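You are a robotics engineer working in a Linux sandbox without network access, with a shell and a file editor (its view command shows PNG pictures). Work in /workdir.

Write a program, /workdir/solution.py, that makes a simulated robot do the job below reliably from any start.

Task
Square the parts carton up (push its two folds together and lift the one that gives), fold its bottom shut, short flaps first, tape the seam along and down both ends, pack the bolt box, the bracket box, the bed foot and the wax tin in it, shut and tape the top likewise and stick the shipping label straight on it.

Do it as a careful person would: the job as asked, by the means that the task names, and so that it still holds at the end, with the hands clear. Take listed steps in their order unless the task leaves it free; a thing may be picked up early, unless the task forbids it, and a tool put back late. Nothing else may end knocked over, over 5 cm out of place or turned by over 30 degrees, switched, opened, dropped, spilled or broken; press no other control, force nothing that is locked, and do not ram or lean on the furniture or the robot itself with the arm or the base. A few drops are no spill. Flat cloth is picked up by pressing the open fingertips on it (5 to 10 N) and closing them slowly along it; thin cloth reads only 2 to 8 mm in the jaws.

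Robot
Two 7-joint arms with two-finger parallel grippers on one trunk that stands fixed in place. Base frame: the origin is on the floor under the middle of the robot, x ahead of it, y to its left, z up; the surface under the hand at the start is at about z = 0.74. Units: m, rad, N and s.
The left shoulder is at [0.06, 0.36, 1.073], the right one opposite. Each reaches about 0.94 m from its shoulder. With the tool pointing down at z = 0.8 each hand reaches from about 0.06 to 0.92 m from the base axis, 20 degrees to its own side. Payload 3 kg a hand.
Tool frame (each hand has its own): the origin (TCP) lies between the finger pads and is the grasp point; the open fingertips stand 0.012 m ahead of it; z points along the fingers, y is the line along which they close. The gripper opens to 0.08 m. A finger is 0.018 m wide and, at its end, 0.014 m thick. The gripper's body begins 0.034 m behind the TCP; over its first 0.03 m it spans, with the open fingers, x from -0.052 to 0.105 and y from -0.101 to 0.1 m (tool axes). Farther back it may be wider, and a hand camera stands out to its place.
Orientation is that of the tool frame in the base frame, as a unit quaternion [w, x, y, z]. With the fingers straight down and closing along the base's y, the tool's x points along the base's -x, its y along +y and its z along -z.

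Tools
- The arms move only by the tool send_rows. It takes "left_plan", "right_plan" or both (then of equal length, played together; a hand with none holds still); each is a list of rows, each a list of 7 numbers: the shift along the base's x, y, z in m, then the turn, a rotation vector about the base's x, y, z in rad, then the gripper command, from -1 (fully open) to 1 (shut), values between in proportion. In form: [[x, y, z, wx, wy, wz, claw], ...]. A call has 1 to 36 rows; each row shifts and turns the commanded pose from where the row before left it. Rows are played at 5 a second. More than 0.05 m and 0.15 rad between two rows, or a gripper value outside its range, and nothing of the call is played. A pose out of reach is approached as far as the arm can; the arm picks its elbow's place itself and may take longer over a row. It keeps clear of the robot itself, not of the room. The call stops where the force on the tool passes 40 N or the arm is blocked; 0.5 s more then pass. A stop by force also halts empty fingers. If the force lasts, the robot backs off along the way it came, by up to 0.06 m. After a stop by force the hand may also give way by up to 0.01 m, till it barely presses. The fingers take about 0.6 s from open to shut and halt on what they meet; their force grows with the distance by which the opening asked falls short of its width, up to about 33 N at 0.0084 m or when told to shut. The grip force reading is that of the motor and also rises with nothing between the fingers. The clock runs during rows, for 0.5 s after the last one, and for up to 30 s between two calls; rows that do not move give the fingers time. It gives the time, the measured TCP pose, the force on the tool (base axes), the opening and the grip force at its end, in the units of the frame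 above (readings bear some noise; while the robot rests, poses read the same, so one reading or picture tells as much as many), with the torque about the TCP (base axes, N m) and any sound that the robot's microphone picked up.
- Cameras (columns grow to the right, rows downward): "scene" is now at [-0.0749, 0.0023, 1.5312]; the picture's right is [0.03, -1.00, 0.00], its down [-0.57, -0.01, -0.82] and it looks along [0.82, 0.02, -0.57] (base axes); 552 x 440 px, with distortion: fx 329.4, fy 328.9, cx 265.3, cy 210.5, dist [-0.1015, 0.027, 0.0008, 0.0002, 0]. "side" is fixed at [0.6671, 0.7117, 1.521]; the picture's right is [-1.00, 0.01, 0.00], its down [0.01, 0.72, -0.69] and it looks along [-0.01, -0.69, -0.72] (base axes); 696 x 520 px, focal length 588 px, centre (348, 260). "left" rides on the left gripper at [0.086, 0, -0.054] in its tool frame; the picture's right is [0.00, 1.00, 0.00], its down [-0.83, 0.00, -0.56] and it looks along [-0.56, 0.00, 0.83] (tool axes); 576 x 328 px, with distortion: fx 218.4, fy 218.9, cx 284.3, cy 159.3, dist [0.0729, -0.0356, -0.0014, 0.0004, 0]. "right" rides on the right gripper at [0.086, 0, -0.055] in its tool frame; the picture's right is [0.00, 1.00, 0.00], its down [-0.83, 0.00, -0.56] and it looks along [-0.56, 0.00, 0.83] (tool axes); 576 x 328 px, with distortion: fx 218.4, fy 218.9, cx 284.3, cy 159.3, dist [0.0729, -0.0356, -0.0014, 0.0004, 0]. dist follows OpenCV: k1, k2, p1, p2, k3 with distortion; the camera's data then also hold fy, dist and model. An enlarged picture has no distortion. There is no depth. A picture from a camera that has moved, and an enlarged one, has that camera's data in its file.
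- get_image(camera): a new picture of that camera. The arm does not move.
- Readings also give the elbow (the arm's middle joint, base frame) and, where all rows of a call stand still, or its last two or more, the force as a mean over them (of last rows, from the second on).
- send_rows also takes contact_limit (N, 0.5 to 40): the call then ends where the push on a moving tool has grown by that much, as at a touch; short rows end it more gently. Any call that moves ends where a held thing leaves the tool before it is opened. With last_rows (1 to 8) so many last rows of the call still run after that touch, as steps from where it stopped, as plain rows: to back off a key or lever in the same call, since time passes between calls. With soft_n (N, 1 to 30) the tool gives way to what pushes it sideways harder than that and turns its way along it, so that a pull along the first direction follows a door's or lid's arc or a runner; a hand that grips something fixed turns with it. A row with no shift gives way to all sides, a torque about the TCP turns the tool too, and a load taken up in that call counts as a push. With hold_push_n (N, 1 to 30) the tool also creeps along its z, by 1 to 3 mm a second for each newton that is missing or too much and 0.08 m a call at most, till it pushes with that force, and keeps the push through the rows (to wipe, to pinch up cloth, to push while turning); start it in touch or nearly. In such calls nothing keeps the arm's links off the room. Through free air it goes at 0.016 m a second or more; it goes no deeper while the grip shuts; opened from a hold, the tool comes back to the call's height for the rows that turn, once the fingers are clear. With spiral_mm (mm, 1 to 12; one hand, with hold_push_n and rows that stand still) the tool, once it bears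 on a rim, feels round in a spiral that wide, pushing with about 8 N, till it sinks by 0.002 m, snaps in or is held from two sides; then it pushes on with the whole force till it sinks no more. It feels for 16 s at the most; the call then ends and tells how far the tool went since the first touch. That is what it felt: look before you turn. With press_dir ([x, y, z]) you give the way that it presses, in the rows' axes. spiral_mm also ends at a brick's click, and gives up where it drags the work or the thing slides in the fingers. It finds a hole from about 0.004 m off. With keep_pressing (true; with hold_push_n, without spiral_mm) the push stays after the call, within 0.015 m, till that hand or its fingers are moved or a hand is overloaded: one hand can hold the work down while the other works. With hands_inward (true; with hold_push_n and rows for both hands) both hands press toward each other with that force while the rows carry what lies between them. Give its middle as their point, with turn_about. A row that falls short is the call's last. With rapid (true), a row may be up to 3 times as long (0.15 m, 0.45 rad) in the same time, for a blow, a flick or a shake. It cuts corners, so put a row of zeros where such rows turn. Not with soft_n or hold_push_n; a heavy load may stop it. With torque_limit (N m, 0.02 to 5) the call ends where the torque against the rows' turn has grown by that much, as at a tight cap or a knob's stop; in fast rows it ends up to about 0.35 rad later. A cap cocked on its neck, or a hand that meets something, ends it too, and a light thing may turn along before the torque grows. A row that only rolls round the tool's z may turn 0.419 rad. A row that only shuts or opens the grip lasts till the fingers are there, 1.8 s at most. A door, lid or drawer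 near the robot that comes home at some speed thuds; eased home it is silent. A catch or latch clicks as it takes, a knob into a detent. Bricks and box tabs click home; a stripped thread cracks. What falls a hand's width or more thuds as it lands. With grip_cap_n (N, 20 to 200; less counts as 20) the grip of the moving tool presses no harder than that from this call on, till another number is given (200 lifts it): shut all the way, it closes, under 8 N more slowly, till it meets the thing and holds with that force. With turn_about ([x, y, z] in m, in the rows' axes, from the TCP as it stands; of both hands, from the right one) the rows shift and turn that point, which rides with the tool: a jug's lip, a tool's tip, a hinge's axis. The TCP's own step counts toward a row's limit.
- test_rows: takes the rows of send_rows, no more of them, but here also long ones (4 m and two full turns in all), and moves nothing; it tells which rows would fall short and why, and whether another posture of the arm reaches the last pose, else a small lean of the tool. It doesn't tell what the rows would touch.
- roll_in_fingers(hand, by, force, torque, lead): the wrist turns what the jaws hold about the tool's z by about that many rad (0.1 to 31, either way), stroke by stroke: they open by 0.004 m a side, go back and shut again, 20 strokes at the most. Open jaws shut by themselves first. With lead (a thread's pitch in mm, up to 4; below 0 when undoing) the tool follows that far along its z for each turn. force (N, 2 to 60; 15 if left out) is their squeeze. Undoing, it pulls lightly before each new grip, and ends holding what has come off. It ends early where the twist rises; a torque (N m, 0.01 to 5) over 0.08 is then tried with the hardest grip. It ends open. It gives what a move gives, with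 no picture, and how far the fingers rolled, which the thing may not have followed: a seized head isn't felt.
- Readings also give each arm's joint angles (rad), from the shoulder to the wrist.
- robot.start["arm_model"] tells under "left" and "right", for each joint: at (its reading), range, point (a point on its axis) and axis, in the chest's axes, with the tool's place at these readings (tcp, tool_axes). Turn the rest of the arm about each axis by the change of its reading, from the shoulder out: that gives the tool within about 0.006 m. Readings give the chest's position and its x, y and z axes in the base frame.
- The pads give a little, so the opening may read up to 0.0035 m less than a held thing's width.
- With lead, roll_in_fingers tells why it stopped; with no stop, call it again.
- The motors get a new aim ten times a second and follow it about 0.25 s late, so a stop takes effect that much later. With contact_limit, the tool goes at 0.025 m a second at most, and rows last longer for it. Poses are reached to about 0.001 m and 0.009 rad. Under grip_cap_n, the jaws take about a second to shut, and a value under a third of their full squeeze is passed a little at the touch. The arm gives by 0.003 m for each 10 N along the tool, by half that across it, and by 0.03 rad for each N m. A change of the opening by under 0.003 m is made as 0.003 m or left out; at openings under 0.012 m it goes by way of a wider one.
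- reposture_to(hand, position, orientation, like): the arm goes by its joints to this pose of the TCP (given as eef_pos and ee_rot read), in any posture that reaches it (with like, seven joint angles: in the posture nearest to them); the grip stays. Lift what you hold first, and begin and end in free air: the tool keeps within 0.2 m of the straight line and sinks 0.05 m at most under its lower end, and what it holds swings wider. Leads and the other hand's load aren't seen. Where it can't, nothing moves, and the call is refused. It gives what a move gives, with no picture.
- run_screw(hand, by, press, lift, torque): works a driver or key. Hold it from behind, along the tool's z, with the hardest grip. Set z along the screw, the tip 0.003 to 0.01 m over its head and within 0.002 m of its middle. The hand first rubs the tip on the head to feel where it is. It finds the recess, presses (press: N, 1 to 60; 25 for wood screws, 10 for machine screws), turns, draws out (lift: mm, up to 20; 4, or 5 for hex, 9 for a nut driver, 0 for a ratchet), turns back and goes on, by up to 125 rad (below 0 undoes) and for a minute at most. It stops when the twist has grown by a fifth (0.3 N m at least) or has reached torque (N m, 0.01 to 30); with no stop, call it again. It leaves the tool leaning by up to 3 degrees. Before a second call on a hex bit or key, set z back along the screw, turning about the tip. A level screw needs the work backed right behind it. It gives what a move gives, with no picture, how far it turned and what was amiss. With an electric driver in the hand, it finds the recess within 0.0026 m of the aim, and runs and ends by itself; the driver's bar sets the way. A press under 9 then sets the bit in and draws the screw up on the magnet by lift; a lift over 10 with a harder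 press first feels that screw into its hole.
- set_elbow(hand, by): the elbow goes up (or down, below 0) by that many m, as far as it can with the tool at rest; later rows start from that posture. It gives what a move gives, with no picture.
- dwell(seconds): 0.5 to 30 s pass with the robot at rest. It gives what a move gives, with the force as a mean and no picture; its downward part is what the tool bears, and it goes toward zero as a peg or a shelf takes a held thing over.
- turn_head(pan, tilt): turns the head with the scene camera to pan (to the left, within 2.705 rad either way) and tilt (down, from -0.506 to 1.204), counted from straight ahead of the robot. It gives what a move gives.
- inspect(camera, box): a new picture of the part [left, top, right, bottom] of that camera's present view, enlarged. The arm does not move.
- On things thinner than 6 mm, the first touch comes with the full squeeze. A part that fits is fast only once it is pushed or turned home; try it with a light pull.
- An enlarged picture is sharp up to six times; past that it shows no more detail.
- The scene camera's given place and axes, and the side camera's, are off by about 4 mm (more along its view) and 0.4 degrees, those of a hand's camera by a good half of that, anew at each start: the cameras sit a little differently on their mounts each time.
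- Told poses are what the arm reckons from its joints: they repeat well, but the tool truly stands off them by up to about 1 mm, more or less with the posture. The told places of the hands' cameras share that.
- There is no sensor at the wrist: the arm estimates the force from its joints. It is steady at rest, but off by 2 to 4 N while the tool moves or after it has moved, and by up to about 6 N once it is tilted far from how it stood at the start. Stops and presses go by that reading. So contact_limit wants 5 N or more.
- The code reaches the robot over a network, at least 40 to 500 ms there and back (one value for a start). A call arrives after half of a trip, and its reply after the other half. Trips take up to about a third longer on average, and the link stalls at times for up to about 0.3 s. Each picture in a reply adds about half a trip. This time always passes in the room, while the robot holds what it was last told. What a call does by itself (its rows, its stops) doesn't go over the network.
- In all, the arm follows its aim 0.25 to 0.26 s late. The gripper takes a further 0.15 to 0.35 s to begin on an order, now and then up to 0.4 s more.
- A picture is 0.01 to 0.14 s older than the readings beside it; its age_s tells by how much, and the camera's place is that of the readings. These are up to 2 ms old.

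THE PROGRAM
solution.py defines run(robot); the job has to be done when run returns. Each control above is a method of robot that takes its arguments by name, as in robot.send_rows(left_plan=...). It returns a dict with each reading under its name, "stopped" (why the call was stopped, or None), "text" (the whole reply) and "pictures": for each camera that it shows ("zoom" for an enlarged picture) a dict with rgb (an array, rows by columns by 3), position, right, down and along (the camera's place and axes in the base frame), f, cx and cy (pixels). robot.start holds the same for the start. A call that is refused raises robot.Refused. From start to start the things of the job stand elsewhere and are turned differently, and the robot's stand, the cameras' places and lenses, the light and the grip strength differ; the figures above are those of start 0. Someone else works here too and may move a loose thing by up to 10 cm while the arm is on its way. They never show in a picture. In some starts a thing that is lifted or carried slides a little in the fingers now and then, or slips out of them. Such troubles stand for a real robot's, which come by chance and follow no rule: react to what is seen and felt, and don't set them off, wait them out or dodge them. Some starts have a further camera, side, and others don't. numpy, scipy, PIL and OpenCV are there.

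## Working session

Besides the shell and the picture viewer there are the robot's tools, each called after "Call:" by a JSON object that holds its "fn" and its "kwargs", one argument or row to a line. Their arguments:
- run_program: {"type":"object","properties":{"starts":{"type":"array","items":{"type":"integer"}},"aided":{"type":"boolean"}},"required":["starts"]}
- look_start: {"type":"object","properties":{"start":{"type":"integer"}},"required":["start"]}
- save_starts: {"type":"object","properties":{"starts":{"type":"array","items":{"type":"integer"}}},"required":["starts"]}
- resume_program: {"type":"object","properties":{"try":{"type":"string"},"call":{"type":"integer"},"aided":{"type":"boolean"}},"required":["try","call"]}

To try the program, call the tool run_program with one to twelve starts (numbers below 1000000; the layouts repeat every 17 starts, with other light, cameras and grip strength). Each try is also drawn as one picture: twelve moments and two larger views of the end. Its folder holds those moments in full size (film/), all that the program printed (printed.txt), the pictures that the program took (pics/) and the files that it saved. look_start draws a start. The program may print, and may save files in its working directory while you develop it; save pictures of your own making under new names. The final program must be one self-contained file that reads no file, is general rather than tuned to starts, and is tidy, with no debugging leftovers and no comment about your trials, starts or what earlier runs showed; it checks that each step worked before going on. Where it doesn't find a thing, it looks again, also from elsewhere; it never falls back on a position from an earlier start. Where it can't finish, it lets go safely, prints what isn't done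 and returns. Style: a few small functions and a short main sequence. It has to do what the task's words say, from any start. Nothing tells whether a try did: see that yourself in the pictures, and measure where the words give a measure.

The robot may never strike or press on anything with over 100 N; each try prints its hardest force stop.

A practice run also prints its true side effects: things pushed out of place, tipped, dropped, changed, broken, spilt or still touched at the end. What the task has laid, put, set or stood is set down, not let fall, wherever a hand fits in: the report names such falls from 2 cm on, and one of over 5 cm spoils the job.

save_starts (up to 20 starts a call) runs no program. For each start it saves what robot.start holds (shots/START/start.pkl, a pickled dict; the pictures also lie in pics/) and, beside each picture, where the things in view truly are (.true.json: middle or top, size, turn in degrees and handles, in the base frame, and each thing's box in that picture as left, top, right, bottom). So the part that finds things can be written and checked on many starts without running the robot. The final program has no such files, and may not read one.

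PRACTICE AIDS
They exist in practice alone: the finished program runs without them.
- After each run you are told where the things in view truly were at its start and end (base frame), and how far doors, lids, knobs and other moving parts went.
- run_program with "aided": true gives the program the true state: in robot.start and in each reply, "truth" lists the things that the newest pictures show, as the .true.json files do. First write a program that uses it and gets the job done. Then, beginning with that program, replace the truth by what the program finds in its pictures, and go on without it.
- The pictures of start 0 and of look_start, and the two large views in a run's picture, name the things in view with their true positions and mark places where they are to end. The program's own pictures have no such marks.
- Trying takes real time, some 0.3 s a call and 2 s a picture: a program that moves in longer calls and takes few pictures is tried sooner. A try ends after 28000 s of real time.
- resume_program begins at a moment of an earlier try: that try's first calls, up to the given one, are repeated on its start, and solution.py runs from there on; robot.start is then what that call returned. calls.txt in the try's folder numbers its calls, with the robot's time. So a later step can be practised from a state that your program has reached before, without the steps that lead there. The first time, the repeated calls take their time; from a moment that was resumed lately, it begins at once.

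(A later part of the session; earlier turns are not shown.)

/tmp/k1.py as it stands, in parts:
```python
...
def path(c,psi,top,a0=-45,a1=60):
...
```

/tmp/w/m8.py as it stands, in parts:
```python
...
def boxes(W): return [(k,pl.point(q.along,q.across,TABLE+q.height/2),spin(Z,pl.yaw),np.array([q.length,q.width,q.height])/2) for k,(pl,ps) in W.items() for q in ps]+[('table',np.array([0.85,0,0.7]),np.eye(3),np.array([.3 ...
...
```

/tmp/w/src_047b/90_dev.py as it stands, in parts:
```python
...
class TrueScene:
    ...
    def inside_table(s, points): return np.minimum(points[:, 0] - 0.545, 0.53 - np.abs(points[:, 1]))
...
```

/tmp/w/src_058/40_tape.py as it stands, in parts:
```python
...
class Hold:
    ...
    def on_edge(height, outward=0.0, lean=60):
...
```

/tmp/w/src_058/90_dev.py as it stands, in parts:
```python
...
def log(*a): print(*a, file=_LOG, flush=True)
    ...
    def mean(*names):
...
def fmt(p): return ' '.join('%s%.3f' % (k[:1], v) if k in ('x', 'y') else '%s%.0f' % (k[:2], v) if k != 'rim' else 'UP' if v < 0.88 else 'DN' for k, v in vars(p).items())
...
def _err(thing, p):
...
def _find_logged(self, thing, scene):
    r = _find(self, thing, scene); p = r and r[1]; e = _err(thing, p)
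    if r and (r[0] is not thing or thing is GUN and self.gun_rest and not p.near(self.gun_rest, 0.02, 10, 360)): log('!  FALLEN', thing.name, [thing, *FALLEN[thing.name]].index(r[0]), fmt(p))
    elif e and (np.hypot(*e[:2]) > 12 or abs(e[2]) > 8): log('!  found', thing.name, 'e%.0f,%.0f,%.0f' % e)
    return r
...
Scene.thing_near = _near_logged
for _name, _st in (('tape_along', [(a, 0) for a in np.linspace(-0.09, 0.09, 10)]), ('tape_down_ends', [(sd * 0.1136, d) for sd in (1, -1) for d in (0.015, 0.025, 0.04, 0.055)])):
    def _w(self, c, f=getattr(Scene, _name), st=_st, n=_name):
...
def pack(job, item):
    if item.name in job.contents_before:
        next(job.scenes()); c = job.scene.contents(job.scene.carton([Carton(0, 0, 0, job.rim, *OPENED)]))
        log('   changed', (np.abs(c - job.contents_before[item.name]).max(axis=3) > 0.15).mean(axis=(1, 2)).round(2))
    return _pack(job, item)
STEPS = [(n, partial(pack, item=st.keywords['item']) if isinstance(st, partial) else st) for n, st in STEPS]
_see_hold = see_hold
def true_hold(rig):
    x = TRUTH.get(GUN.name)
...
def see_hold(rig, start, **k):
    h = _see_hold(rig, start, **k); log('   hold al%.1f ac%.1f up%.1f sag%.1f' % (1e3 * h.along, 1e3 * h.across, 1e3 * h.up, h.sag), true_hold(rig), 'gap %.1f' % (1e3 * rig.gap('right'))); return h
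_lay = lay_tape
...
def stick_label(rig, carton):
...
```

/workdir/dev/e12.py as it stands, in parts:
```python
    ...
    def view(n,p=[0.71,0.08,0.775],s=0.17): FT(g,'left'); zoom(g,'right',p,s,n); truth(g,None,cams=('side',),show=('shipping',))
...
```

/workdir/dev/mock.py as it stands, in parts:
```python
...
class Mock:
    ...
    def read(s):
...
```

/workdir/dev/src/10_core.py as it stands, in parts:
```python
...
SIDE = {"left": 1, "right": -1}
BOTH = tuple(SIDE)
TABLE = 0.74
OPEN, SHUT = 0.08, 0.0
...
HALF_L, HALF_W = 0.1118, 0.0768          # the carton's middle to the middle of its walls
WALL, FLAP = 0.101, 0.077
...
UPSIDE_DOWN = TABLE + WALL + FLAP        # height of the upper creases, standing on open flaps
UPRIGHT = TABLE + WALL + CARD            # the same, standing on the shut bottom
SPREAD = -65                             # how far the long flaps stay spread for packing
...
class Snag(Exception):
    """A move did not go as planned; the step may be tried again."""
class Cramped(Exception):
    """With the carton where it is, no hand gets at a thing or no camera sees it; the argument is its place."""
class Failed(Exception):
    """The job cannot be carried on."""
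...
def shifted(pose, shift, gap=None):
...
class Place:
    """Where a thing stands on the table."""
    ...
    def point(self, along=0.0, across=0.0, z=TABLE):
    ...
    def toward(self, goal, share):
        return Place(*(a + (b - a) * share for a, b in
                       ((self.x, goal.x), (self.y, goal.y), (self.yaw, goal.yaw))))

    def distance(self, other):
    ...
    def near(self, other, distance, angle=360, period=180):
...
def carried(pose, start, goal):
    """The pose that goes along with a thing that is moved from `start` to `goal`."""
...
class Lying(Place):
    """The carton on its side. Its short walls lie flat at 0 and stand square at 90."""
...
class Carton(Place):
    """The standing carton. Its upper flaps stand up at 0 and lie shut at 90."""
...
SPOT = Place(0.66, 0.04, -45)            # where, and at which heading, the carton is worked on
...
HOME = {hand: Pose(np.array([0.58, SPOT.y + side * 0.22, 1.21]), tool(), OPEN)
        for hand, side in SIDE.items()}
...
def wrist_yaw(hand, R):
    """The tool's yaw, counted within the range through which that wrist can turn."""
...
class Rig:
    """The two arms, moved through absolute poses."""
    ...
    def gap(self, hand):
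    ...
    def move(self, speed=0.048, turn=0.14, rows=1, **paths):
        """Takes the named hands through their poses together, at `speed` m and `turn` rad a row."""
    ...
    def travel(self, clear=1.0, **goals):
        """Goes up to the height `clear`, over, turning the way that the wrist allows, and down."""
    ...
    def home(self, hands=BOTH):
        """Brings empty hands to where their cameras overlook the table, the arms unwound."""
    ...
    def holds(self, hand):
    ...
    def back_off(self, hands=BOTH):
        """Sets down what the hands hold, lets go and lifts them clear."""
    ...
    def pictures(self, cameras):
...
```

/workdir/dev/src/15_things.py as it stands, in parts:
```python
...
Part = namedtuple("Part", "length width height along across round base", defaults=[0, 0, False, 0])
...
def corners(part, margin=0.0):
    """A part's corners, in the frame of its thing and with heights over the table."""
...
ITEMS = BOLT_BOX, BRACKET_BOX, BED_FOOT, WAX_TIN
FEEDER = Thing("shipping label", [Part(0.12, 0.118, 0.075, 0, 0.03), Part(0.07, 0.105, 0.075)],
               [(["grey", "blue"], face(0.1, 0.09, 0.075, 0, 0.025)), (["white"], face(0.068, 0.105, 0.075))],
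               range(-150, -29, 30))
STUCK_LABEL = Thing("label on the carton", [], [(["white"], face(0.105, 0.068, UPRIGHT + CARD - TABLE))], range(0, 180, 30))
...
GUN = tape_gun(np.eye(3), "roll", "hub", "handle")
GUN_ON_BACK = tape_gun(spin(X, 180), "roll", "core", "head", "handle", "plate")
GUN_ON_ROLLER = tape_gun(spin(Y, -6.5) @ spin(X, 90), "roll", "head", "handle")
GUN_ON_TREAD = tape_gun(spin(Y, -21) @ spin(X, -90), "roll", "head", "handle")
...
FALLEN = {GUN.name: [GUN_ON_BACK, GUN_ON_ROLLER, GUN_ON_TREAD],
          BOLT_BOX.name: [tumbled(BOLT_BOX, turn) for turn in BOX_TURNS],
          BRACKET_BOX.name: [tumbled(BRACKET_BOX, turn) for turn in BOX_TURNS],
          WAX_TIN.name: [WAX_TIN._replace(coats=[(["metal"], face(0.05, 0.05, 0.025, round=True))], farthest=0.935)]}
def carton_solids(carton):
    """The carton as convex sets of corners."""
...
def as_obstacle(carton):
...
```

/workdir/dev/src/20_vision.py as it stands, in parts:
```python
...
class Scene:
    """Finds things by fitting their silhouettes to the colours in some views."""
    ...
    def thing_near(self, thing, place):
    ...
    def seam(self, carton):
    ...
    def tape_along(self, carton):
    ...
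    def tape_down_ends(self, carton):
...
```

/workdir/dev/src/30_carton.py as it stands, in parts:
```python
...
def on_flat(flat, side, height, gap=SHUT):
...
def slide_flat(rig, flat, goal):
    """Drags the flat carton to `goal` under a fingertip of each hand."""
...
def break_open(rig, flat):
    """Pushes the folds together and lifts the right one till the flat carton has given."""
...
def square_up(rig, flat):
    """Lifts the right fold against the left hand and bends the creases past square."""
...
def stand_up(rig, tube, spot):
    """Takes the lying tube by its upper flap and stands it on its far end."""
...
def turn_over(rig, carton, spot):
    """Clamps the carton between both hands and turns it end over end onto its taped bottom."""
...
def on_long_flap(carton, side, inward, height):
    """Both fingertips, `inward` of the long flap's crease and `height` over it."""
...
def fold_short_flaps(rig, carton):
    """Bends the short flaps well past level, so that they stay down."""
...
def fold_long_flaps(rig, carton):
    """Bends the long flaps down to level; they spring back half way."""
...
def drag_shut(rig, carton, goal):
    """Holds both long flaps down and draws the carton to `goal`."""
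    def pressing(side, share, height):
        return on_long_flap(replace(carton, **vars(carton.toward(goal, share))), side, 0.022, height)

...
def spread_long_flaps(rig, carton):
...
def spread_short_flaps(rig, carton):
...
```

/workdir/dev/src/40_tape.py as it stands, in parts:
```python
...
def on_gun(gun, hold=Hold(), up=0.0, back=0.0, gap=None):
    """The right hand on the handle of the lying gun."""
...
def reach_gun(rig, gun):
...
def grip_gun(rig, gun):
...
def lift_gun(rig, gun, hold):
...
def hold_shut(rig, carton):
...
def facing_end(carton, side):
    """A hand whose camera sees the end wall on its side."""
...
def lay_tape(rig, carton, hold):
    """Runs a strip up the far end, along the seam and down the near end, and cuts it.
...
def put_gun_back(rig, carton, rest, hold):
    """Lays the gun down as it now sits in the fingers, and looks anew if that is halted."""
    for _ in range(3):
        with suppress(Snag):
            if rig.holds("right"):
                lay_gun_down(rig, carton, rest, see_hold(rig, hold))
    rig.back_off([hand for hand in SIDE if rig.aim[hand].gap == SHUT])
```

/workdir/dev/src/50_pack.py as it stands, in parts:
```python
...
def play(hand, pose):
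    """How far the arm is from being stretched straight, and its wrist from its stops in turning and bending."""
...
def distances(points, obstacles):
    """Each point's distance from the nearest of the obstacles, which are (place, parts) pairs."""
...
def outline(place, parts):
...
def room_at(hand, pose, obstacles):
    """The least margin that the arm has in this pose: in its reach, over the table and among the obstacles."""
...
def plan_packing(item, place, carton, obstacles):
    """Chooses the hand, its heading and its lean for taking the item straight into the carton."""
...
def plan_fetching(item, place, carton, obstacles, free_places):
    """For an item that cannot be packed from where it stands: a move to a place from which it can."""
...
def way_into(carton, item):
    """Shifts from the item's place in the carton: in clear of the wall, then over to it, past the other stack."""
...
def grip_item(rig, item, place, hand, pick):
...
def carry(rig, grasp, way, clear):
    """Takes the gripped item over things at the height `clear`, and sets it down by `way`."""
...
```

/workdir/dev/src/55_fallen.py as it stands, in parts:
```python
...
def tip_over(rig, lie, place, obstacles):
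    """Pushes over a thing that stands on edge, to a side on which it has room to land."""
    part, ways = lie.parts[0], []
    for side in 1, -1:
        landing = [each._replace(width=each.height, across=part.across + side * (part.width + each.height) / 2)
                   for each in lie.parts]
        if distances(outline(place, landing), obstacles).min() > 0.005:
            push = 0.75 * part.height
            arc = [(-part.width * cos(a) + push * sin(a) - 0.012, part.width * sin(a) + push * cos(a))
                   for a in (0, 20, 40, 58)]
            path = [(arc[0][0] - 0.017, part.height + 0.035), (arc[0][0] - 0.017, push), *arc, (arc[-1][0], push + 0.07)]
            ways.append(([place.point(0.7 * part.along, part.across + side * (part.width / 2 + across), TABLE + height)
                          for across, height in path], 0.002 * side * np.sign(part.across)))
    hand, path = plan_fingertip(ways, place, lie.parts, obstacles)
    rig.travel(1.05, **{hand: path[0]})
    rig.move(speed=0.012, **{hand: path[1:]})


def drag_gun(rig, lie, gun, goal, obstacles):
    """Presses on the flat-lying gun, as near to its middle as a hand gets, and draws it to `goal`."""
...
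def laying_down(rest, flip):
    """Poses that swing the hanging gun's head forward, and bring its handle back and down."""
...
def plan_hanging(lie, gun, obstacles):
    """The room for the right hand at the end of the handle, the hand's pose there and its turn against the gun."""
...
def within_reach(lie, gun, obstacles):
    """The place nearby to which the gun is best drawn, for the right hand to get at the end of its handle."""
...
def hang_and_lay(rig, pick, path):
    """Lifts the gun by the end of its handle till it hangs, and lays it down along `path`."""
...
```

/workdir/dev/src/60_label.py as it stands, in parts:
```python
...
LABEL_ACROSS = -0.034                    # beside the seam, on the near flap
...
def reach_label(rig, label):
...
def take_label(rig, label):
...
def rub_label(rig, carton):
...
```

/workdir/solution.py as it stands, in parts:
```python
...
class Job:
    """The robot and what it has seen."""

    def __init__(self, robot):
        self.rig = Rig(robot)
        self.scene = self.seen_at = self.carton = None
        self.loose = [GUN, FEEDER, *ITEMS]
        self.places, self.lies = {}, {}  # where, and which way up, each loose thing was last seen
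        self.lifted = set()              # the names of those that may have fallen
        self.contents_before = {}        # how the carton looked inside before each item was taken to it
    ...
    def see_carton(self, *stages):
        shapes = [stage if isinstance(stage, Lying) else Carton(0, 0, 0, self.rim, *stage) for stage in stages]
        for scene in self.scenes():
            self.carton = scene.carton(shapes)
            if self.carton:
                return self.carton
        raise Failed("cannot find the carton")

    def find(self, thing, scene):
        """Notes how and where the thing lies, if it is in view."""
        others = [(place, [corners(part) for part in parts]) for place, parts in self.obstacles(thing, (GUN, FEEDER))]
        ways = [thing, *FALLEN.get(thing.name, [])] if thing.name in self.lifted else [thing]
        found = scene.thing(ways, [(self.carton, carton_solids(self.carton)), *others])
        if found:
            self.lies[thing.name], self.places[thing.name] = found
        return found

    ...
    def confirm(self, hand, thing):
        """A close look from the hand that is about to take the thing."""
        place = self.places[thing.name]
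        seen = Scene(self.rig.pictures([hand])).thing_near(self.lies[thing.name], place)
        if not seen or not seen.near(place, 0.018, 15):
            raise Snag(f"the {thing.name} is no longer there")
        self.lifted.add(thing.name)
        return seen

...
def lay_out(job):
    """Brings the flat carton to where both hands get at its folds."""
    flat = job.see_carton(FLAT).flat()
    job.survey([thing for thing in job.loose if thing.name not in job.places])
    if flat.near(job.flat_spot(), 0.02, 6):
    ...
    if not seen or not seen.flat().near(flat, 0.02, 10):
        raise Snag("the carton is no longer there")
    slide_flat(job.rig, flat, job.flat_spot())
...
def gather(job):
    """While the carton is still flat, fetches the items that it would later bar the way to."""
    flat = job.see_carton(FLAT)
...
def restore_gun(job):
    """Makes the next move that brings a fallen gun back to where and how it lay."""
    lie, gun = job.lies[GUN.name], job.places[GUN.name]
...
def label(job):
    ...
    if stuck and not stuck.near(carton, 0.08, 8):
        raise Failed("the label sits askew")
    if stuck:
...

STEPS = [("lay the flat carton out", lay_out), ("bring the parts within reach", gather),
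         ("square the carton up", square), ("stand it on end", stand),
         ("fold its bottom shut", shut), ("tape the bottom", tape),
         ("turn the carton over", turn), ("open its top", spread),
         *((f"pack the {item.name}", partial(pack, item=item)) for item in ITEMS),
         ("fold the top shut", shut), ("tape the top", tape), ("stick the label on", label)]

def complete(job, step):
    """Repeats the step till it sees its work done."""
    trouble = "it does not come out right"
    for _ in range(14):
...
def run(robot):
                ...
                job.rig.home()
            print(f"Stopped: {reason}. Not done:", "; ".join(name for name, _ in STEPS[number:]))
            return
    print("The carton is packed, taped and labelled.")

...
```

```bash
cd /workdir/dev; cat > /tmp/w/ed.py <<'E'
def edit(p,*pairs):
    p='/workdir/dev/src/'+p
    s=open(p).read()
    for a,b in pairs:
        assert s.count(a)==1,(p,a,s.count(a))
        s=s.replace(a,b)
    open(p,'w').write(s)
E
python3 - <<'E'
exec(open('/tmp/w/ed.py').read())
edit('40_tape.py',('''    rig.back_off([hand for hand in SIDE if rig.aim[hand].gap == SHUT])''','''    if rig.holds("right"):
        rig.back_off(["right"])'''))
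edit('55_fallen.py',('''        if distances(outline(place, landing), obstacles).min() > 0.005:
''','''        points = outline(place, landing)
        if distances(points, obstacles).min() > 0.005:
'''),('0.002 * side * np.sign(part.across)))','0.05 * abs(points[:, 0].mean() - 0.76)))'))
E
cat > src/70_job.py <<'E'


# ---------------------------------------------------------------- the job

FLAT, TUBE = Lying(0, 0), Lying(0, 0, opening=90)
# The angles of the long and the short flaps at each stage.
RAISED, SHORT_IN, FOLDED, TAPED = (0, 0), (0, 95), (40, 95), (90, 95)
HALF_OPENED, OPENED, OPENED_SHORT_IN = (SPREAD, 0), (SPREAD, -42), (SPREAD, 95)
VIEWPOINTS = (0.15, 0, -0.08), (0.02, 0.16, -0.05), (0.1, -0.07, -0.02), (-0.07, 0.05, 0)


class Job:
    """The robot and what it has seen."""

    def __init__(self, robot):
        self.rig = Rig(robot)
        self.scene = self.seen_at = self.carton = None
        self.loose = [GUN, FEEDER, *ITEMS]
        self.places, self.lies = {}, {}  # where, and which way up, each loose thing was last seen
        self.astray = set()              # the names of those that may have fallen
        self.contents = None             # how the carton looked inside before an item was last picked up
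        self.rim = UPSIDE_DOWN
        self.gun_rest = None
        self.label_rubbed = False

    def scenes(self):
        """The table from above and then, for as long as more are asked for, also from elsewhere."""
        if self.seen_at is not self.rig.state:
            self.rig.home()
            self.scene, self.seen_at = Scene(self.rig.pictures(BOTH)), self.rig.state
        scene = self.scene
        yield scene
        for shift in VIEWPOINTS:
            self.rig.move(**{hand: shifted(HOME[hand], np.multiply(shift, (1, side, 1))) for hand, side in SIDE.items()})
            scene = Scene(self.rig.pictures(BOTH), scene.views)
            yield scene

    def see_carton(self, *stages):
        shapes = [stage if isinstance(stage, Lying) else Carton(0, 0, 0, self.rim, *stage) for stage in stages]
        for scene in self.scenes():
            self.carton = scene.carton(shapes)
            if self.carton:
                return self.carton
        raise Failed("cannot find the carton")

    def find(self, thing, scene):
        """Notes how and where the thing lies, if it is in view."""
        astray = thing.name in self.astray
        others = [(place, [corners(part) for part in parts])
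                  for place, parts in self.obstacles(thing, self.loose if astray else (GUN, FEEDER))]
        ways = [thing, *FALLEN.get(thing.name, [])] if astray else [thing]
        found = scene.thing(ways, [(self.carton, carton_solids(self.carton)), *others])
        if found:
            self.lies[thing.name], self.places[thing.name] = found
        return found

    def survey(self, needed):
        """Notes where the loose things are, and returns those that it does not see.

        Those that are `needed` are looked at from further sides if they are missing or seem to have fallen over.
        """
        unsure = self.loose
        for scene in self.scenes():
            missing = [thing for thing in unsure if not self.find(thing, scene)]
            unsure = [thing for thing in unsure if thing in needed
                      and (thing in missing or self.lies[thing.name] is not thing and len(scene.views) < 6)]
            if not unsure:
                break
        return missing

    def locate(self, *things):
        for thing in self.survey(things):
            if thing in things:
                raise Failed(f"cannot find the {thing.name}")

    def confirm(self, hand, thing):
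        """A close look from the hand that is about to take the thing."""
        place = self.places[thing.name]
        seen = Scene(self.rig.pictures([hand])).thing_near(self.lies[thing.name], place)
        if not seen or not seen.near(place, 0.018, 15):
            raise Snag(f"the {thing.name} is no longer there")
        self.astray.add(thing.name)
        return seen

    def obstacles(self, but=None, among=None):
        return [(self.places[thing.name], self.lies[thing.name].parts) for thing in among or self.loose
                if thing.name in self.places and thing is not but]

    def beside_gun(self):
        """The least y at which the standing carton is out of the gun's way."""
        return (self.gun_rest or self.places[GUN.name]).y + 0.245

    def spot(self):
        """The carton opened on the work spot: out of the gun's way, but no farther from the right shoulder."""
        aside = max(self.beside_gun() - SPOT.y, 0)
        return Carton(SPOT.x - 0.5 * aside, SPOT.y + aside, SPOT.yaw, UPRIGHT, *OPENED)

    def flat_spot(self):
        return Place(0.615, np.clip(self.beside_gun() + 0.035, -0.055, 0.11), 90)


def shift_carton(job, goal):
    (drag_shut if job.carton.long_flaps > 20 else shift_by_flap)(job.rig, job.carton, goal)


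def make_room(job, place):
    """Shifts the standing carton as far from `place` as the hands and the other things allow."""
    carton, body = job.carton, [Part(2 * HALF_L, 2 * HALF_W, WALL)]
    points = np.vstack([outline(*obstacle) for obstacle in job.obstacles()])
    goals = [replace(carton, x=x, y=y, yaw=SPOT.yaw)
             for x, y in product((0.645, 0.68, 0.715), np.arange(job.beside_gun(), 0.3, 0.03))]
    goals = [goal for goal in goals if goal.distance(carton) > 0.05
             and all(play(hand, on_long_flap(goal, side, 0, 0)) > 0.02 for hand, side in SIDE.items())
             and distances(points, [(carton.toward(goal, share), body) for share in (0.33, 0.67, 1)]).min() > 0.008]
    if not goals:
        raise Failed("no hand gets at a thing beside the carton")
    shift_carton(job, max(goals, key=place.distance))


def move_item(job, item, grasp, way):
    rig, lie, clear = job.rig, job.lies[item.name], 0.88 if isinstance(job.carton, Lying) else 0.97
    rig.travel(clear, **{grasp.hand: shifted(grasp.pick, 0.035 * Z - 0.03 * grasp.pick.R[:, 2], OPEN)})
    seen = job.confirm(grasp.hand, item)
    grasp = grasp._replace(pick=carried(grasp.pick, job.places.pop(item.name), seen))
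    grip_item(rig, lie, seen, grasp.hand, grasp.pick)
    carry(rig, grasp, way, clear)
    if lie is item:
        job.astray.remove(item.name)


def free_places(job, start, obstacles):
    """Clear places on the table; first those that are roomy, near `start` and not across the carton from it."""
    points = np.array(list(product(np.arange(0.62, 0.87, 0.04), np.arange(-0.5, 0.51, 0.04), [TABLE])))
    clearance = np.minimum(distances(points, [*obstacles, as_obstacle(job.spot())]), job.scene.inside_table(points) + 0.02)
    across = np.min([distances(way, [as_obstacle(job.carton)]) for way in np.linspace(start.point(), points, 8)], axis=0) < 0.01
    order = np.argsort(0.15 * np.linalg.norm(points - start.point(), axis=1) - np.minimum(clearance, 0.11) + 0.03 * across)
    return [Place(*points[k, :2]) for k in order if clearance[k] > 0.075]


def make_ready(job, item, room):
    """Returns True if the item can be packed at the work spot with this much room; else tips or fetches it."""
    lie, place, others = job.lies[item.name], job.places[item.name], job.obstacles(but=item)
    obstacles = [*others, as_obstacle(job.carton)]
    if on_edge(lie):
        tip_over(job.rig, lie, place, obstacles)
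    elif plan_packing(item, place, job.spot(), others).room < room:
        move_item(job, item, plan_fetching(item, place, job.spot(), obstacles, free_places(job, place, obstacles)), [0.04 * Z])
    else:
        return True


def restore_gun(job):
    """Makes the next move that brings a fallen gun back to where and how it lay."""
    lie, gun = job.lies[GUN.name], job.places[GUN.name]
    obstacles = [*job.obstacles(but=GUN), as_obstacle(job.carton)]
    if on_edge(lie):
        return tip_over(job.rig, lie, gun, obstacles)
    room, pick, flip = plan_hanging(lie, gun, obstacles)
    if room < 0.002:
        return drag_gun(job.rig, lie, gun, within_reach(lie, gun, obstacles), obstacles)
    job.rig.travel(1.05, right=shifted(pick, 0.035 * Z - 0.03 * pick.R[:, 2], OPEN))
    hang_and_lay(job.rig, carried(pick, gun, job.confirm("right", GUN)), laying_down(job.gun_rest, flip))


def gun_in_place(job):
    """Whether the gun lies as it did or, if it is still to be used, near enough to that to be taken as it is."""
    gun = job.places[GUN.name]
    handy = (not job.scene.tape_along(job.carton)
             and room_at("right", on_gun(gun), [*job.obstacles(but=GUN), as_obstacle(job.carton)]) > 0.01)
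    return job.lies[GUN.name] is GUN and gun.near(job.gun_rest or gun, 0.09 if handy else 0.035, 20, period=360)


def is_taped(job):
    carton = job.see_carton(TAPED)
    if not job.scene.tape_along(carton):
        return False
    job.rig.travel(**{hand: facing_end(carton, side) for hand, side in SIDE.items()})
    return Scene(job.rig.pictures(BOTH)).tape_down_ends(carton)


# Each step looks first. It returns True if it sees its work done, and otherwise does the next part of it.

def lay_out(job):
    """Brings the flat carton to where both hands get at its folds."""
    flat = job.see_carton(FLAT).flat()
    job.locate(*(thing for thing in job.loose if thing.name not in job.places))
    if flat.near(job.flat_spot(), 0.02, 6):
        return True
    job.rig.travel(**{hand: on_flat(flat, side, 0.12, OPEN) for hand, side in SIDE.items()})
    seen = Scene(job.rig.pictures(BOTH)).carton([FLAT])
    if not seen or not seen.flat().near(flat, 0.02, 10):
        raise Snag("the carton is no longer there")
    slide_flat(job.rig, flat, job.flat_spot())


def gather(job):
    """While the carton is still flat, fetches the items that it would later bar the way to."""
    job.see_carton(FLAT)
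    job.locate(*ITEMS)
    for item in sorted(ITEMS, key=lambda item: -job.places[item.name].x):
        with suppress(Cramped):
            if not make_ready(job, item, 0.005):
                return False
    return True


def square(job):
    lying = job.see_carton(FLAT, TUBE)
    if lying.opening > 75:
        return True
    if not lying.flat().near(job.flat_spot(), 0.04, 12):
        lay_out(job)
    else:
        break_open(job.rig, lying.flat())
        square_up(job.rig, job.see_carton(FLAT).flat())


def stand(job):
    carton = job.see_carton(FLAT, TUBE, RAISED)
    if isinstance(carton, Carton):
        return True
    if square(job):
        stand_up(job.rig, carton, job.spot())


def shut(job):
    carton = job.see_carton(RAISED, SHORT_IN, FOLDED, OPENED, OPENED_SHORT_IN)
    if carton.long_flaps > 20:
        return True
    if not carton.near(job.spot(), 0.015, 6):
        shift_carton(job, job.spot())
    elif carton.short_flaps < 30:
        fold_short_flaps(job.rig, carton)
    else:
        fold_long_flaps(job.rig, carton)


def tape(job):
    rig, carton = job.rig, job.see_carton(FOLDED, TAPED)
    if GUN in job.survey([GUN]):
        raise Cramped(carton)
    if not gun_in_place(job):
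        return restore_gun(job)
    if not carton.near(job.spot(), 0.028, 12):
        return drag_shut(rig, carton, job.spot())
    if is_taped(job):
        return True
    hold_shut(rig, carton)
    reach_gun(rig, job.places[GUN.name])
    gun = job.confirm("right", GUN)
    job.gun_rest = job.gun_rest or gun
    hold = grip_gun(rig, gun)
    try:
        lay_tape(rig, carton, lift_gun(rig, gun, hold))
    finally:
        rig.back_off(["left"])
        put_gun_back(rig, carton, job.gun_rest, hold)


def turn(job):
    carton = job.see_carton(TAPED)
    if np.median(job.scene.seam(carton)) < 0.28:
        job.rim = UPRIGHT
        return True
    turn_over(job.rig, carton, job.spot())


def spread(job):
    carton = job.see_carton(RAISED, HALF_OPENED, OPENED)
    if not carton.near(job.spot(), 0.015, 6):
        shift_carton(job, job.spot())
    elif carton.long_flaps > SPREAD + 20:
        spread_long_flaps(job.rig, carton)
    elif carton.short_flaps > -22:
        spread_short_flaps(job.rig, carton)
    else:
        return True


def pack(job, item):
    carton = job.see_carton(OPENED)
    contents = job.scene.contents(carton)
    filled = job.contents is not None and (np.abs(contents - job.contents).max(axis=3) > 0.15).mean() > 0.05
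    missing = item in job.survey([] if filled and item.name not in job.astray else [item])
    job.contents = None
    if missing and filled:
        job.loose.remove(item)
        return True
    if missing:
        raise Cramped(carton)
    grasp = plan_packing(item, job.places[item.name], carton, job.obstacles(but=item))
    if grasp.room > 0.002 and not on_edge(job.lies[item.name]):
        job.contents = contents
        move_item(job, item, grasp, way_into(carton, item))
    elif make_ready(job, item, 0.012 if carton.near(job.spot(), 0.015, 6) else 0.005):
        shift_carton(job, job.spot())


def label(job):
    rig, carton = job.rig, job.see_carton(TAPED)
    stuck = job.scene.thing_near(STUCK_LABEL, Place(*carton.point(0, LABEL_ACROSS)[:2], carton.yaw))
    if not stuck:
        job.locate(FEEDER)
        reach_label(rig, job.places[FEEDER.name])
        take_label(rig, see_label(rig, job.places[FEEDER.name]))
        stick_label(rig, carton)
    elif not stuck.near(carton, 0.08, 8):
        raise Failed("the label sits askew")
    elif job.label_rubbed:
        return True
    rub_label(rig, carton)
    job.label_rubbed = True


STEPS = [("lay the flat carton out", lay_out), ("bring the parts within reach", gather),
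         ("square the carton up", square), ("stand it on end", stand),
         ("fold its bottom shut", shut), ("tape the bottom", tape),
         ("turn the carton over", turn), ("open its top", spread),
         *((f"pack the {item.name}", partial(pack, item=item)) for item in ITEMS),
         ("fold the top shut", shut), ("tape the top", tape), ("stick the label on", label)]


def attempt(job, step):
    try:
        return step(job)
    except Cramped as cramped:
        make_room(job, *cramped.args)


def complete(job, step):
    """Repeats the step till it sees its work done, backing off after each snag."""
    snags = []
    for _ in range(30):
        try:
            if attempt(job, step):
                return
        except (Snag, job.rig.robot.Refused) as snag:
            snags.append(snag)
            job.rig.back_off()
            if len(snags) > 9:
                break
    raise Failed(snags[-1] if snags else "it does not come out right")


def run(robot):
    job = Job(robot)
    for number, (_, step) in enumerate(STEPS):
        try:
            complete(job, step)
        except Failed as reason:
            with suppress(Snag, robot.Refused):
                job.rig.home()
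            print(f"Stopped: {reason}. Not done:", "; ".join(name for name, _ in STEPS[number:]))
            return
    print("The carton is packed, taped and labelled.")
E
python3 - <<'E'
exec(open('/tmp/w/ed.py').read())
edit('90_dev.py',
("[thing, *FALLEN[thing.name]].index(r[0])","[w is r[0] for w in (thing, *FALLEN.get(thing.name, []))].index(True), len(scene.views)"),
("""    if item.name in job.contents_before:
""","""    if job.contents is not None:
"""),("job.contents_before[item.name]","job.contents"),
("'gap %.1f' % (1e3 * rig.gap('right'))); return h","'gap %.1f m%.2f' % (1e3 * rig.gap('right'), TOP[0])); return h"),
("_see_hold = see_hold\n","""_see_hold = see_hold; TOP = [0]; _climb = climb
def climb(*a):
    r = _climb(*a); TOP[0] = r[0]; return r
_see_label = see_label
def see_label(rig, label):
    p = _see_label(rig, label); e = _err(FEEDER, p); log('   label', e and 'e%.1f,%.1f,%.1f' % e, 'm%.2f' % TOP[0]); return p
_make_room = make_room
def make_room(job, place):
    log('!  CRAMPED', fmt(place)); _make_room(job, place)
for _name in 'tip_over', 'drag_gun', 'hang_and_lay', 'drag_shut':
    def _w(*a, f=globals()[_name], n=_name):
        log('!  ' + n, *[fmt(x) for x in a if isinstance(x, Place)]); return f(*a)
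    globals()[_name] = _w
"""),
("(('tape_along', [","(('seam', ["),
)
E
./mk t0.py; cat mock.py; cat /tmp/w/m23.py
```

```text
import numpy as np, sys, os
sys.path.insert(0,'/workdir/dev'); os.chdir('/tmp/w')
import kin, links, swivel, warnings; warnings.simplefilter('ignore')
from scipy.spatial.transform import Rotation as Rot
class Mock:
    class Refused(Exception): pass
    def __init__(s,quiet=False):
        s.arm=kin.load(0); s.t=0; s.q={}; s.c={}; s.g={'left':.08,'right':.08}; s.worst=0; s.quiet=quiet; s.card=0.0035; s.gun=False; s.boxes=[]; s.margin=0.015; s.margin2=0.04; s.near=(9,)
        for h,y in(('left',0.26),('right',-0.18)):
            s.c[h]=(np.array([0.58,y,1.21]),np.diag([-1.,1,-1])); s.q[h],_=s.arm[h].ik(*s.c[h],np.array([0,0,0,2.1,0,1,0.]))
        s.start=s.read()
    def read(s):
        d={'t':s.t,'stopped':None,'text':''}
        for h in s.q:
            p,R=s.c[h]; x,y,z,w=Rot.from_matrix(R).as_quat()
            d.update({h+'_eef_pos':list(p),h+'_ee_rot':[w,x,y,z],h+'_finger_gap':max(s.g[h],s.card),h+'_joint angles':list(s.q[h]),h+'_wrist_force':[0,0,0],h+'_grasp_force':0,h+'_elbow':list(s.arm[h].fk(s.q[h])[2][3])})
        return d
    def parts(s):
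        o={h:links.spheres(s.q[h],sd,-sd) for h,sd in(('left',1),('right',-1))}
        if s.gun:
            p,R=s.c['right']; fr=R@s.gunR.T; r=p-fr@[0.0325,0,0.178]
            o['right']+=[(r+fr@[0.0325,0,z],0.016,'handle') for z in np.arange(0.16,0.29,0.015)]+[(r+fr@[0.0595+0.026*np.cos(b),0,0.107+0.026*np.sin(b)],0.03,'roll') for b in np.arange(0,6.2,0.78)]
        return o
    def send_rows(s,**k):
        f=sys._getframe(1)
        while f.f_code.co_name in('move','_logged','both','travel','grip','press','<lambda>'): f=f.f_back
        hs=[h for h in s.q if h+'_plan' in k]; n=len(k[hs[0]+'_plan']); st={h:[0,9,0,0] for h in hs}; j4={h:9 for h in hs}; near=(9,); near2=(9,)
        for i in range(n):
            for h in hs:
                r=k[h+'_plan'][i]
                assert np.linalg.norm(r[:3])<=0.05 and np.linalg.norm(r[3:6])<=0.15 and -1<=r[6]<=1
                p,R=s.c[h]; s.c[h]=(p+r[:3],Rot.from_rotvec(r[3:6]).as_matrix()@R); s.g[h]=(1-r[6])*0.04
                q,e=s.arm[h].ik(*s.c[h],s.q[h]); t=st[h]; t[3]=max(t[3],abs(q-s.q[h]).max()); s.q[h]=q; t[0]=max(t[0],e); j4[h]=min(j4[h],q[3])
                if s.arm[h].slack(q).min()<t[1]: t[1]=s.arm[h].slack(q).min(); t[2]=s.arm[h].slack(q).argmin()+1
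            o=s.parts(); near2=min(near2,links.gap(o['left'],o['right']))
            for h in hs:
                for name,c,Rb,half in s.boxes:
                    for p,r,w in o[h]:
                        near=min(near,(np.linalg.norm(np.maximum(abs((p-c)@Rb)-half,0))-r,h+' '+w,name))
        for h in hs:
            if not s.quiet and j4[h]<0.9: print('  %s:%d %s j4 %.2f'%(f.f_code.co_name,f.f_lineno,h,j4[h]))
            t=st[h]; s.worst=max(s.worst,t[0])
            if not s.quiet and (t[0]>0.001 or t[1]<0.05 or t[3]>0.45): print('  %s:%d %s err %.3f slack %.2f j%d jump %.2f'%(f.f_code.co_name,f.f_lineno,h,*t),s.q[h].round(1))
        s.near=min(s.near,near)
        if not s.quiet and near[0]<s.margin: print('  %s:%d near %.3f %s-%s'%(f.f_code.co_name,f.f_lineno,*near))
        if not s.quiet and near2[0]<s.margin2: print('  %s:%d arms %.3f %s-%s'%(f.f_code.co_name,f.f_lineno,*near2))
        s.t+=n*0.2+0.75; return s.read()
    def set_elbow(s,hand,by):
        arm=s.arm[hand]; q=s.q[hand].copy(); goal=arm.fk(q)[2][3][2]+by; out=1 if hand=='left' else -1; first=True
        for _ in range(200):
            p,R,P,X=arm.fk(q); J=np.vstack([np.cross(X,p-P).T,X.T]); n=np.linalg.svd(J)[2][-1]
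            dE=np.cross(X[:3],P[3]-P[:3]).T@n[:3]
            if dE[2]*by<0: n=-n
            if (P[3][2]-goal)*by>=0: break
            q2=q+0.02*n
            if arm.slack(q2).min()<0.035: break
            q,_=arm.ik(*s.c[hand],q2)
        s.q[hand]=q; s.t+=1.5; return s.read()
    def dwell(s,seconds): s.t+=seconds; return s.read()
    def reposture_to(s,hand,position,orientation,like):
        w,x,y,z=orientation; s.c[hand]=(np.array(position),Rot.from_quat([x,y,z,w]).as_matrix())
        s.q[hand],e=s.arm[hand].ik(*s.c[hand],np.array(like,float)); s.t+=4
        if not s.quiet: print('  repost',hand,'%.3f'%e)
        return s.read()
def load():
    ns={}; src=''.join(open('/workdir/dev/src/'+f).read() for f in sorted(os.listdir('/workdir/dev/src')) if f[0] in '12345678')
    exec(compile(src,'sol','exec'),ns)
    def press(self,hand,pose,give,d=np.array([0,0,-1.])): k=give if d[2] else 0.011; self.move(speed=0.008,**{hand:ns["shifted"](pose,k*d)}); return k
    ns['Rig'].press=press; Mock.gunR=ns['tool'](90,-67)
    return ns
import sys; sys.argv=['x']; sys.path.insert(0,'/tmp/w')
from m8 import *
rng=np.random.default_rng(0); c=Carton(0.66,0.04,-47,UPSIDE_DOWN,45,95); rest=Place(0.764,-0.27,10); obs=[(c,[box_around(np.vstack(carton_solids(c)))])]
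for k in range(44):
    lie=(GUN,GUN_ON_BACK,GUN_ON_ROLLER,GUN_ON_TREAD)[k%4]; yaw=rng.uniform(-180,180); head=Place(rng.normal(0.76,0.03),rng.normal(-0.26,0.04),yaw); gun=Place(*head.point(-0.14)[:2],yaw)
    if min(distances(gun.point()+corners(p)@spin(Z,yaw).T,obs).min() for p in lie.parts)<0.01: continue
    m=mock.Mock(True); rig=Rig(m); m.card=0.022; m.boxes=boxes({'c':obs[0]}); o='%d %.2f %.2f %.0f'%(k%4,gun.x,gun.y,yaw); t=time.time()
    def last(): return ' [%s]'%' '.join('%s y%d l%d'%(h[0],wrist_yaw(h,a.R),np.degrees(np.arcsin(a.R[2,0]))) for h,a in rig.aim.items() if a.p[2]<1.1)
    try:
        if k%4>1: tip_gun(rig,lie,gun,obs); o+=' tip'+last()
        else:
            if plan_hanging(lie,gun,obs)[0]<0.002:
                g=within_reach(lie,gun,obs); o+=' drag %.2f %.2f'%(g.x,g.y); drag_gun(rig,lie,gun,g,obs); o+=last(); gun=g; rig.home()
            r,pick,flip=plan_hanging(lie,gun,obs); path=laying_down(rest,flip); o+=' hang r%d y%d>%d'%(1e3*r,wrist_yaw('right',pick.R),wrist_yaw('right',path[-1].R))
            rig.travel(1.05,right=shifted(pick,0.035*Z-0.03*pick.R[:,2],OPEN)); hang_and_lay(rig,pick,path)
    except Failed as e: o+=' FAILED'
    print(o,'err %.3f near %.3f %s %s'%(m.worst,*(m.near+('',''))[:3]),'%.0fs'%(time.time()-t))
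```

```bash
cd /workdir/dev; python3 - <<'E'
exec(open('/tmp/w/ed.py').read())
edit('10_core.py',('''        return Place(*(a + (b - a) * share for a, b in
                       ((self.x, goal.x), (self.y, goal.y), (self.yaw, goal.yaw))))
''','''        x, y, yaw = (a + (b - a) * share for a, b in ((self.x, goal.x), (self.y, goal.y), (self.yaw, goal.yaw)))
        return replace(self, x=x, y=y, yaw=yaw)
'''))
edit('30_carton.py',('replace(carton, **vars(carton.toward(goal, share)))','carton.toward(goal, share)'))
edit('70_job.py',('''def shift_carton(job, goal):
''','''def shift_carton(job, goal):
    job.contents = None
'''),('''    job.contents = None
    if missing and filled:
        job.loose.remove(item)
        return True
''','''    if missing and filled:
        job.loose.remove(item)
        job.contents = None
        return True
    job.contents = contents
'''),('''        job.contents = contents
        move_item''','''        move_item'''),("before an item was last picked up","before the last try at an item"))
E
cat /tmp/w/m8.py | head -20; cat > /tmp/w/m24.py <<'E'
import sys; sys.argv=['x']; sys.path.insert(0,'/tmp/w')
from m8 import *
Rig.set_down=lambda s,hands,lowest=0,force=0: s.move(speed=0.01,**{h:shifted(s.aim[h],(lowest+0.01-s.aim[h].p[2])*Z) for h in hands})
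rng=np.random.default_rng(1); c=Carton(0.66,0.04,-47,UPSIDE_DOWN,45,95); rest=Place(0.764,-0.27,10); obs=[as_obstacle(c)]
cases=[(0,Place(1.014,-0.266,123)),(1,Place(0.819,-0.028,45))]
for k in range(40):
    yaw=rng.uniform(-180,180); head=Place(rng.normal(0.8,0.06),rng.normal(-0.2,0.07),yaw); cases.append((k%4,Place(*head.point(-0.14)[:2],yaw)))
for k,gun in cases:
    lie=(GUN,GUN_ON_BACK,GUN_ON_ROLLER,GUN_ON_TREAD)[k]
    if distances(outline(gun,lie.parts),obs).min()<0.005: continue
    m=mock.Mock(True); rig=Rig(m); m.card=0.022; m.boxes=boxes({'c':obs[0]}); o='%d %.2f %.2f %.0f'%(k,gun.x,gun.y,gun.yaw); t=time.time()
    def last(): return ' [%s]'%' '.join('%s y%d l%d'%(h[0],wrist_yaw(h,a.R),np.degrees(np.arcsin(a.R[2,0]))) for h,a in rig.aim.items() if a.p[2]<1.1)
    try:
        if k>1: tip_over(rig,lie,gun,obs); o+=' tip'+last()
        else:
            if plan_hanging(lie,gun,obs)[0]<0.002:
                g=within_reach(lie,gun,obs); o+=' drag %.2f %.2f'%(g.x,g.y); drag_gun(rig,lie,gun,g,obs); o+=last(); gun=g; rig.home()
            r,pick,flip=plan_hanging(lie,gun,obs); path=laying_down(rest,flip); o+=' hang r%d'%(1e3*r)
    except Cramped as e: o+=' CRAMPED'
    print(o,'err %.3f near %.3f %s %s'%(m.worst,*(m.near+('',''))[:3]),'%.0fs'%(time.time()-t))
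E
python3 /tmp/w/m24.py
```

```text
import sys; sys.path.insert(0,'/workdir/dev')
import mock,layouts,time; globals().update(mock.load())
np.set_printoptions(precision=2,suppress=True,linewidth=200)
def carton_boxes(c):
    R=spin(Z,c.yaw); o=[]
    for s in(1,-1):
        o.append(('wall',c.point(0,s*HALF_W,0.792),R,np.array([HALF_L,.002,.052]))); o.append(('end',c.point(s*HALF_L,0,0.792),R,np.array([.002,HALF_W,.052])))
        Rl=R@spin(X,s*c.long_flaps); o.append(('long',c.point(0,s*HALF_W,c.rim)+Rl[:,2]*FLAP/2,Rl,np.array([HALF_L,.002,FLAP/2])))
        Rs=R@spin(Y,-s*c.short_flaps); o.append(('short',c.point(s*HALF_L,0,c.rim)+Rs[:,2]*FLAP/2,Rs,np.array([.002,HALF_W,FLAP/2])))
    return o
def world(n):
    T=layouts.things(n); T.setdefault('red tape gun',dict(centre=[0.764,-0.371 if n==11 else -0.271],yaw=10))
    return {t.name:(Place(*T[t.name]['centre'][:2],T[t.name]['yaw']),t.parts) for t in (BOLT_BOX,BRACKET_BOX,BED_FOOT,WAX_TIN,GUN,FEEDER)}
def boxes(W): return [(k,pl.point(q.along,q.across,TABLE+q.height/2),spin(Z,pl.yaw),np.array([q.length,q.width,q.height])/2) for k,(pl,ps) in W.items() for q in ps]+[('table',np.array([0.85,0,0.7]),np.eye(3),np.array([.31,.7,.04]))]
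def show(g):
    lean=np.degrees(np.arcsin(g.pick.R[2,0])); l2=np.degrees(np.arcsin(g.put.R[2,0])); roll=np.degrees(np.arcsin(g.pick.R[2,1]))
    return '%s y%d>%d d%d>%d%s r%d x%.2f'%(g.hand[0],wrist_yaw(g.hand,g.pick.R),wrist_yaw(g.hand,g.put.R),round(lean),round(l2),' roll%d'%roll if abs(roll)>1 else '',1e3*g.room,(g.pick.p[0]+HAND[:,:3]@g.pick.R[0]+HAND[:,3]).max())
def sim(it,g,B,clear):
    m=mock.Mock(); rig=Rig(m); m.card=it.parts[0].width; m.margin=0.0; m.margin2=0.02; m.boxes=B
    rig.travel(clear,**{g.hand:shifted(g.pick,0.04*Z,OPEN)}); carry(rig,it,g,clear); m.quiet=True; rig.home([g.hand])
0 1.01 -0.27 123 drag 0.74 -0.27 [r y-20 l-45] hang r15 err 0.001 near 0.026 right hand c 1s
0 0.71 -0.19 4 hang r15 err 0.000 near 9.000   0s
1 0.99 -0.21 162 drag 0.75 -0.21 [r y-20 l-45] hang r14 err 0.000 near -0.000 right hand c 1s
2 0.90 -0.30 118 tip [r y40 l-59] err 0.000 near 0.032 right cam table 0s
3 0.94 -0.14 -170 CRAMPED err 0.000 near 9.000   0s
1 0.67 -0.18 -17 hang r15 err 0.000 near 9.000   0s
2 0.82 -0.07 -107 CRAMPED err 0.000 near 9.000   0s
3 0.85 0.01 -79 CRAMPED err 0.000 near 9.000   0s
0 0.82 -0.25 166 drag 0.73 -0.25 [r y0 l0] hang r14 err 0.000 near 0.045 right neck c 2s
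2 0.84 -0.13 -138 tip [r y-80 l0] err 0.000 near -0.024 right cam c 0s
3 0.73 -0.24 41 tip [r y-40 l0] err 0.000 near 0.021 right cam c 0s
0 0.56 -0.21 10 hang r15 err 0.000 near 9.000   0s
1 0.64 -0.36 51 hang r15 err 0.000 near 9.000   0s
3 0.66 -0.25 4 tip [r y-40 l0] err 0.000 near 0.007 right hand c 0s
0 0.91 -0.30 115 drag 0.76 -0.30 [r y40 l-29] hang r15 err 0.000 near 0.055 right cam table 1s
1 0.89 -0.10 -111 drag 0.77 -0.28 [r y60 l-29] hang r6 err 0.000 near 0.023 right neck c 1s
2 0.86 -0.07 -151 tip [r y20 l-59] err 0.000 near -0.050 right l7 c 0s
3 0.83 -0.32 136 tip [r y160 l0] err 0.000 near 0.101 right neck c 0s
0 0.96 -0.26 -177 drag 0.75 -0.32 [r y20 l-29] hang r14 err 0.000 near 0.055 right cam table 1s
1 0.88 -0.35 121 drag 0.76 -0.35 [r y0 l-14] hang r15 err 0.000 near 0.073 right cam table 2s
2 0.76 -0.42 50 tip [r y140 l0] err 0.000 near 0.127 right hand table 1s
3 0.96 -0.11 -126 CRAMPED err 0.000 near 9.000   0s
0 0.72 -0.12 -28 drag 0.66 -0.18 [r y100 l-29] hang r15 err 0.000 near 0.034 right neck c 2s
1 0.71 -0.43 62 hang r15 err 0.000 near 9.000   0s
2 0.88 -0.24 139 tip [r y40 l-45] err 0.000 near 0.039 right neck c 0s
3 0.72 -0.42 97 tip [r y60 l0] err 0.000 near 0.121 right hand table 1s
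0 0.97 -0.19 -157 drag 0.70 -0.31 [r y40 l-29] hang r15 err 0.000 near 0.055 right cam table 1s
2 0.88 -0.08 -116 CRAMPED err 0.000 near 9.000   0s
3 0.85 -0.22 -86 tip [r y160 l44] err 0.000 near 0.045 right l7 c 0s
0 0.71 -0.40 48 hang r15 err 0.000 near 9.000   0s
1 0.68 -0.25 55 hang r15 err 0.000 near 9.000   0s
2 0.75 -0.22 48 tip [r y140 l0] err 0.000 near 0.048 right neck c 1s
3 0.61 -0.34 16 tip [r y-20 l0] err 0.000 near 0.067 right hand c 1s
0 0.80 -0.11 -92 drag 0.83 -0.20 [r y80 l-29] hang r-1 err 0.000 near 0.038 right neck c 1s
2 0.90 -0.15 -134 tip [r y60 l-29] err 0.000 near 0.004 right hand c 0s
3 0.67 -0.27 59 tip [r y20 l0] err 0.000 near 0.057 right hand c 1s
```

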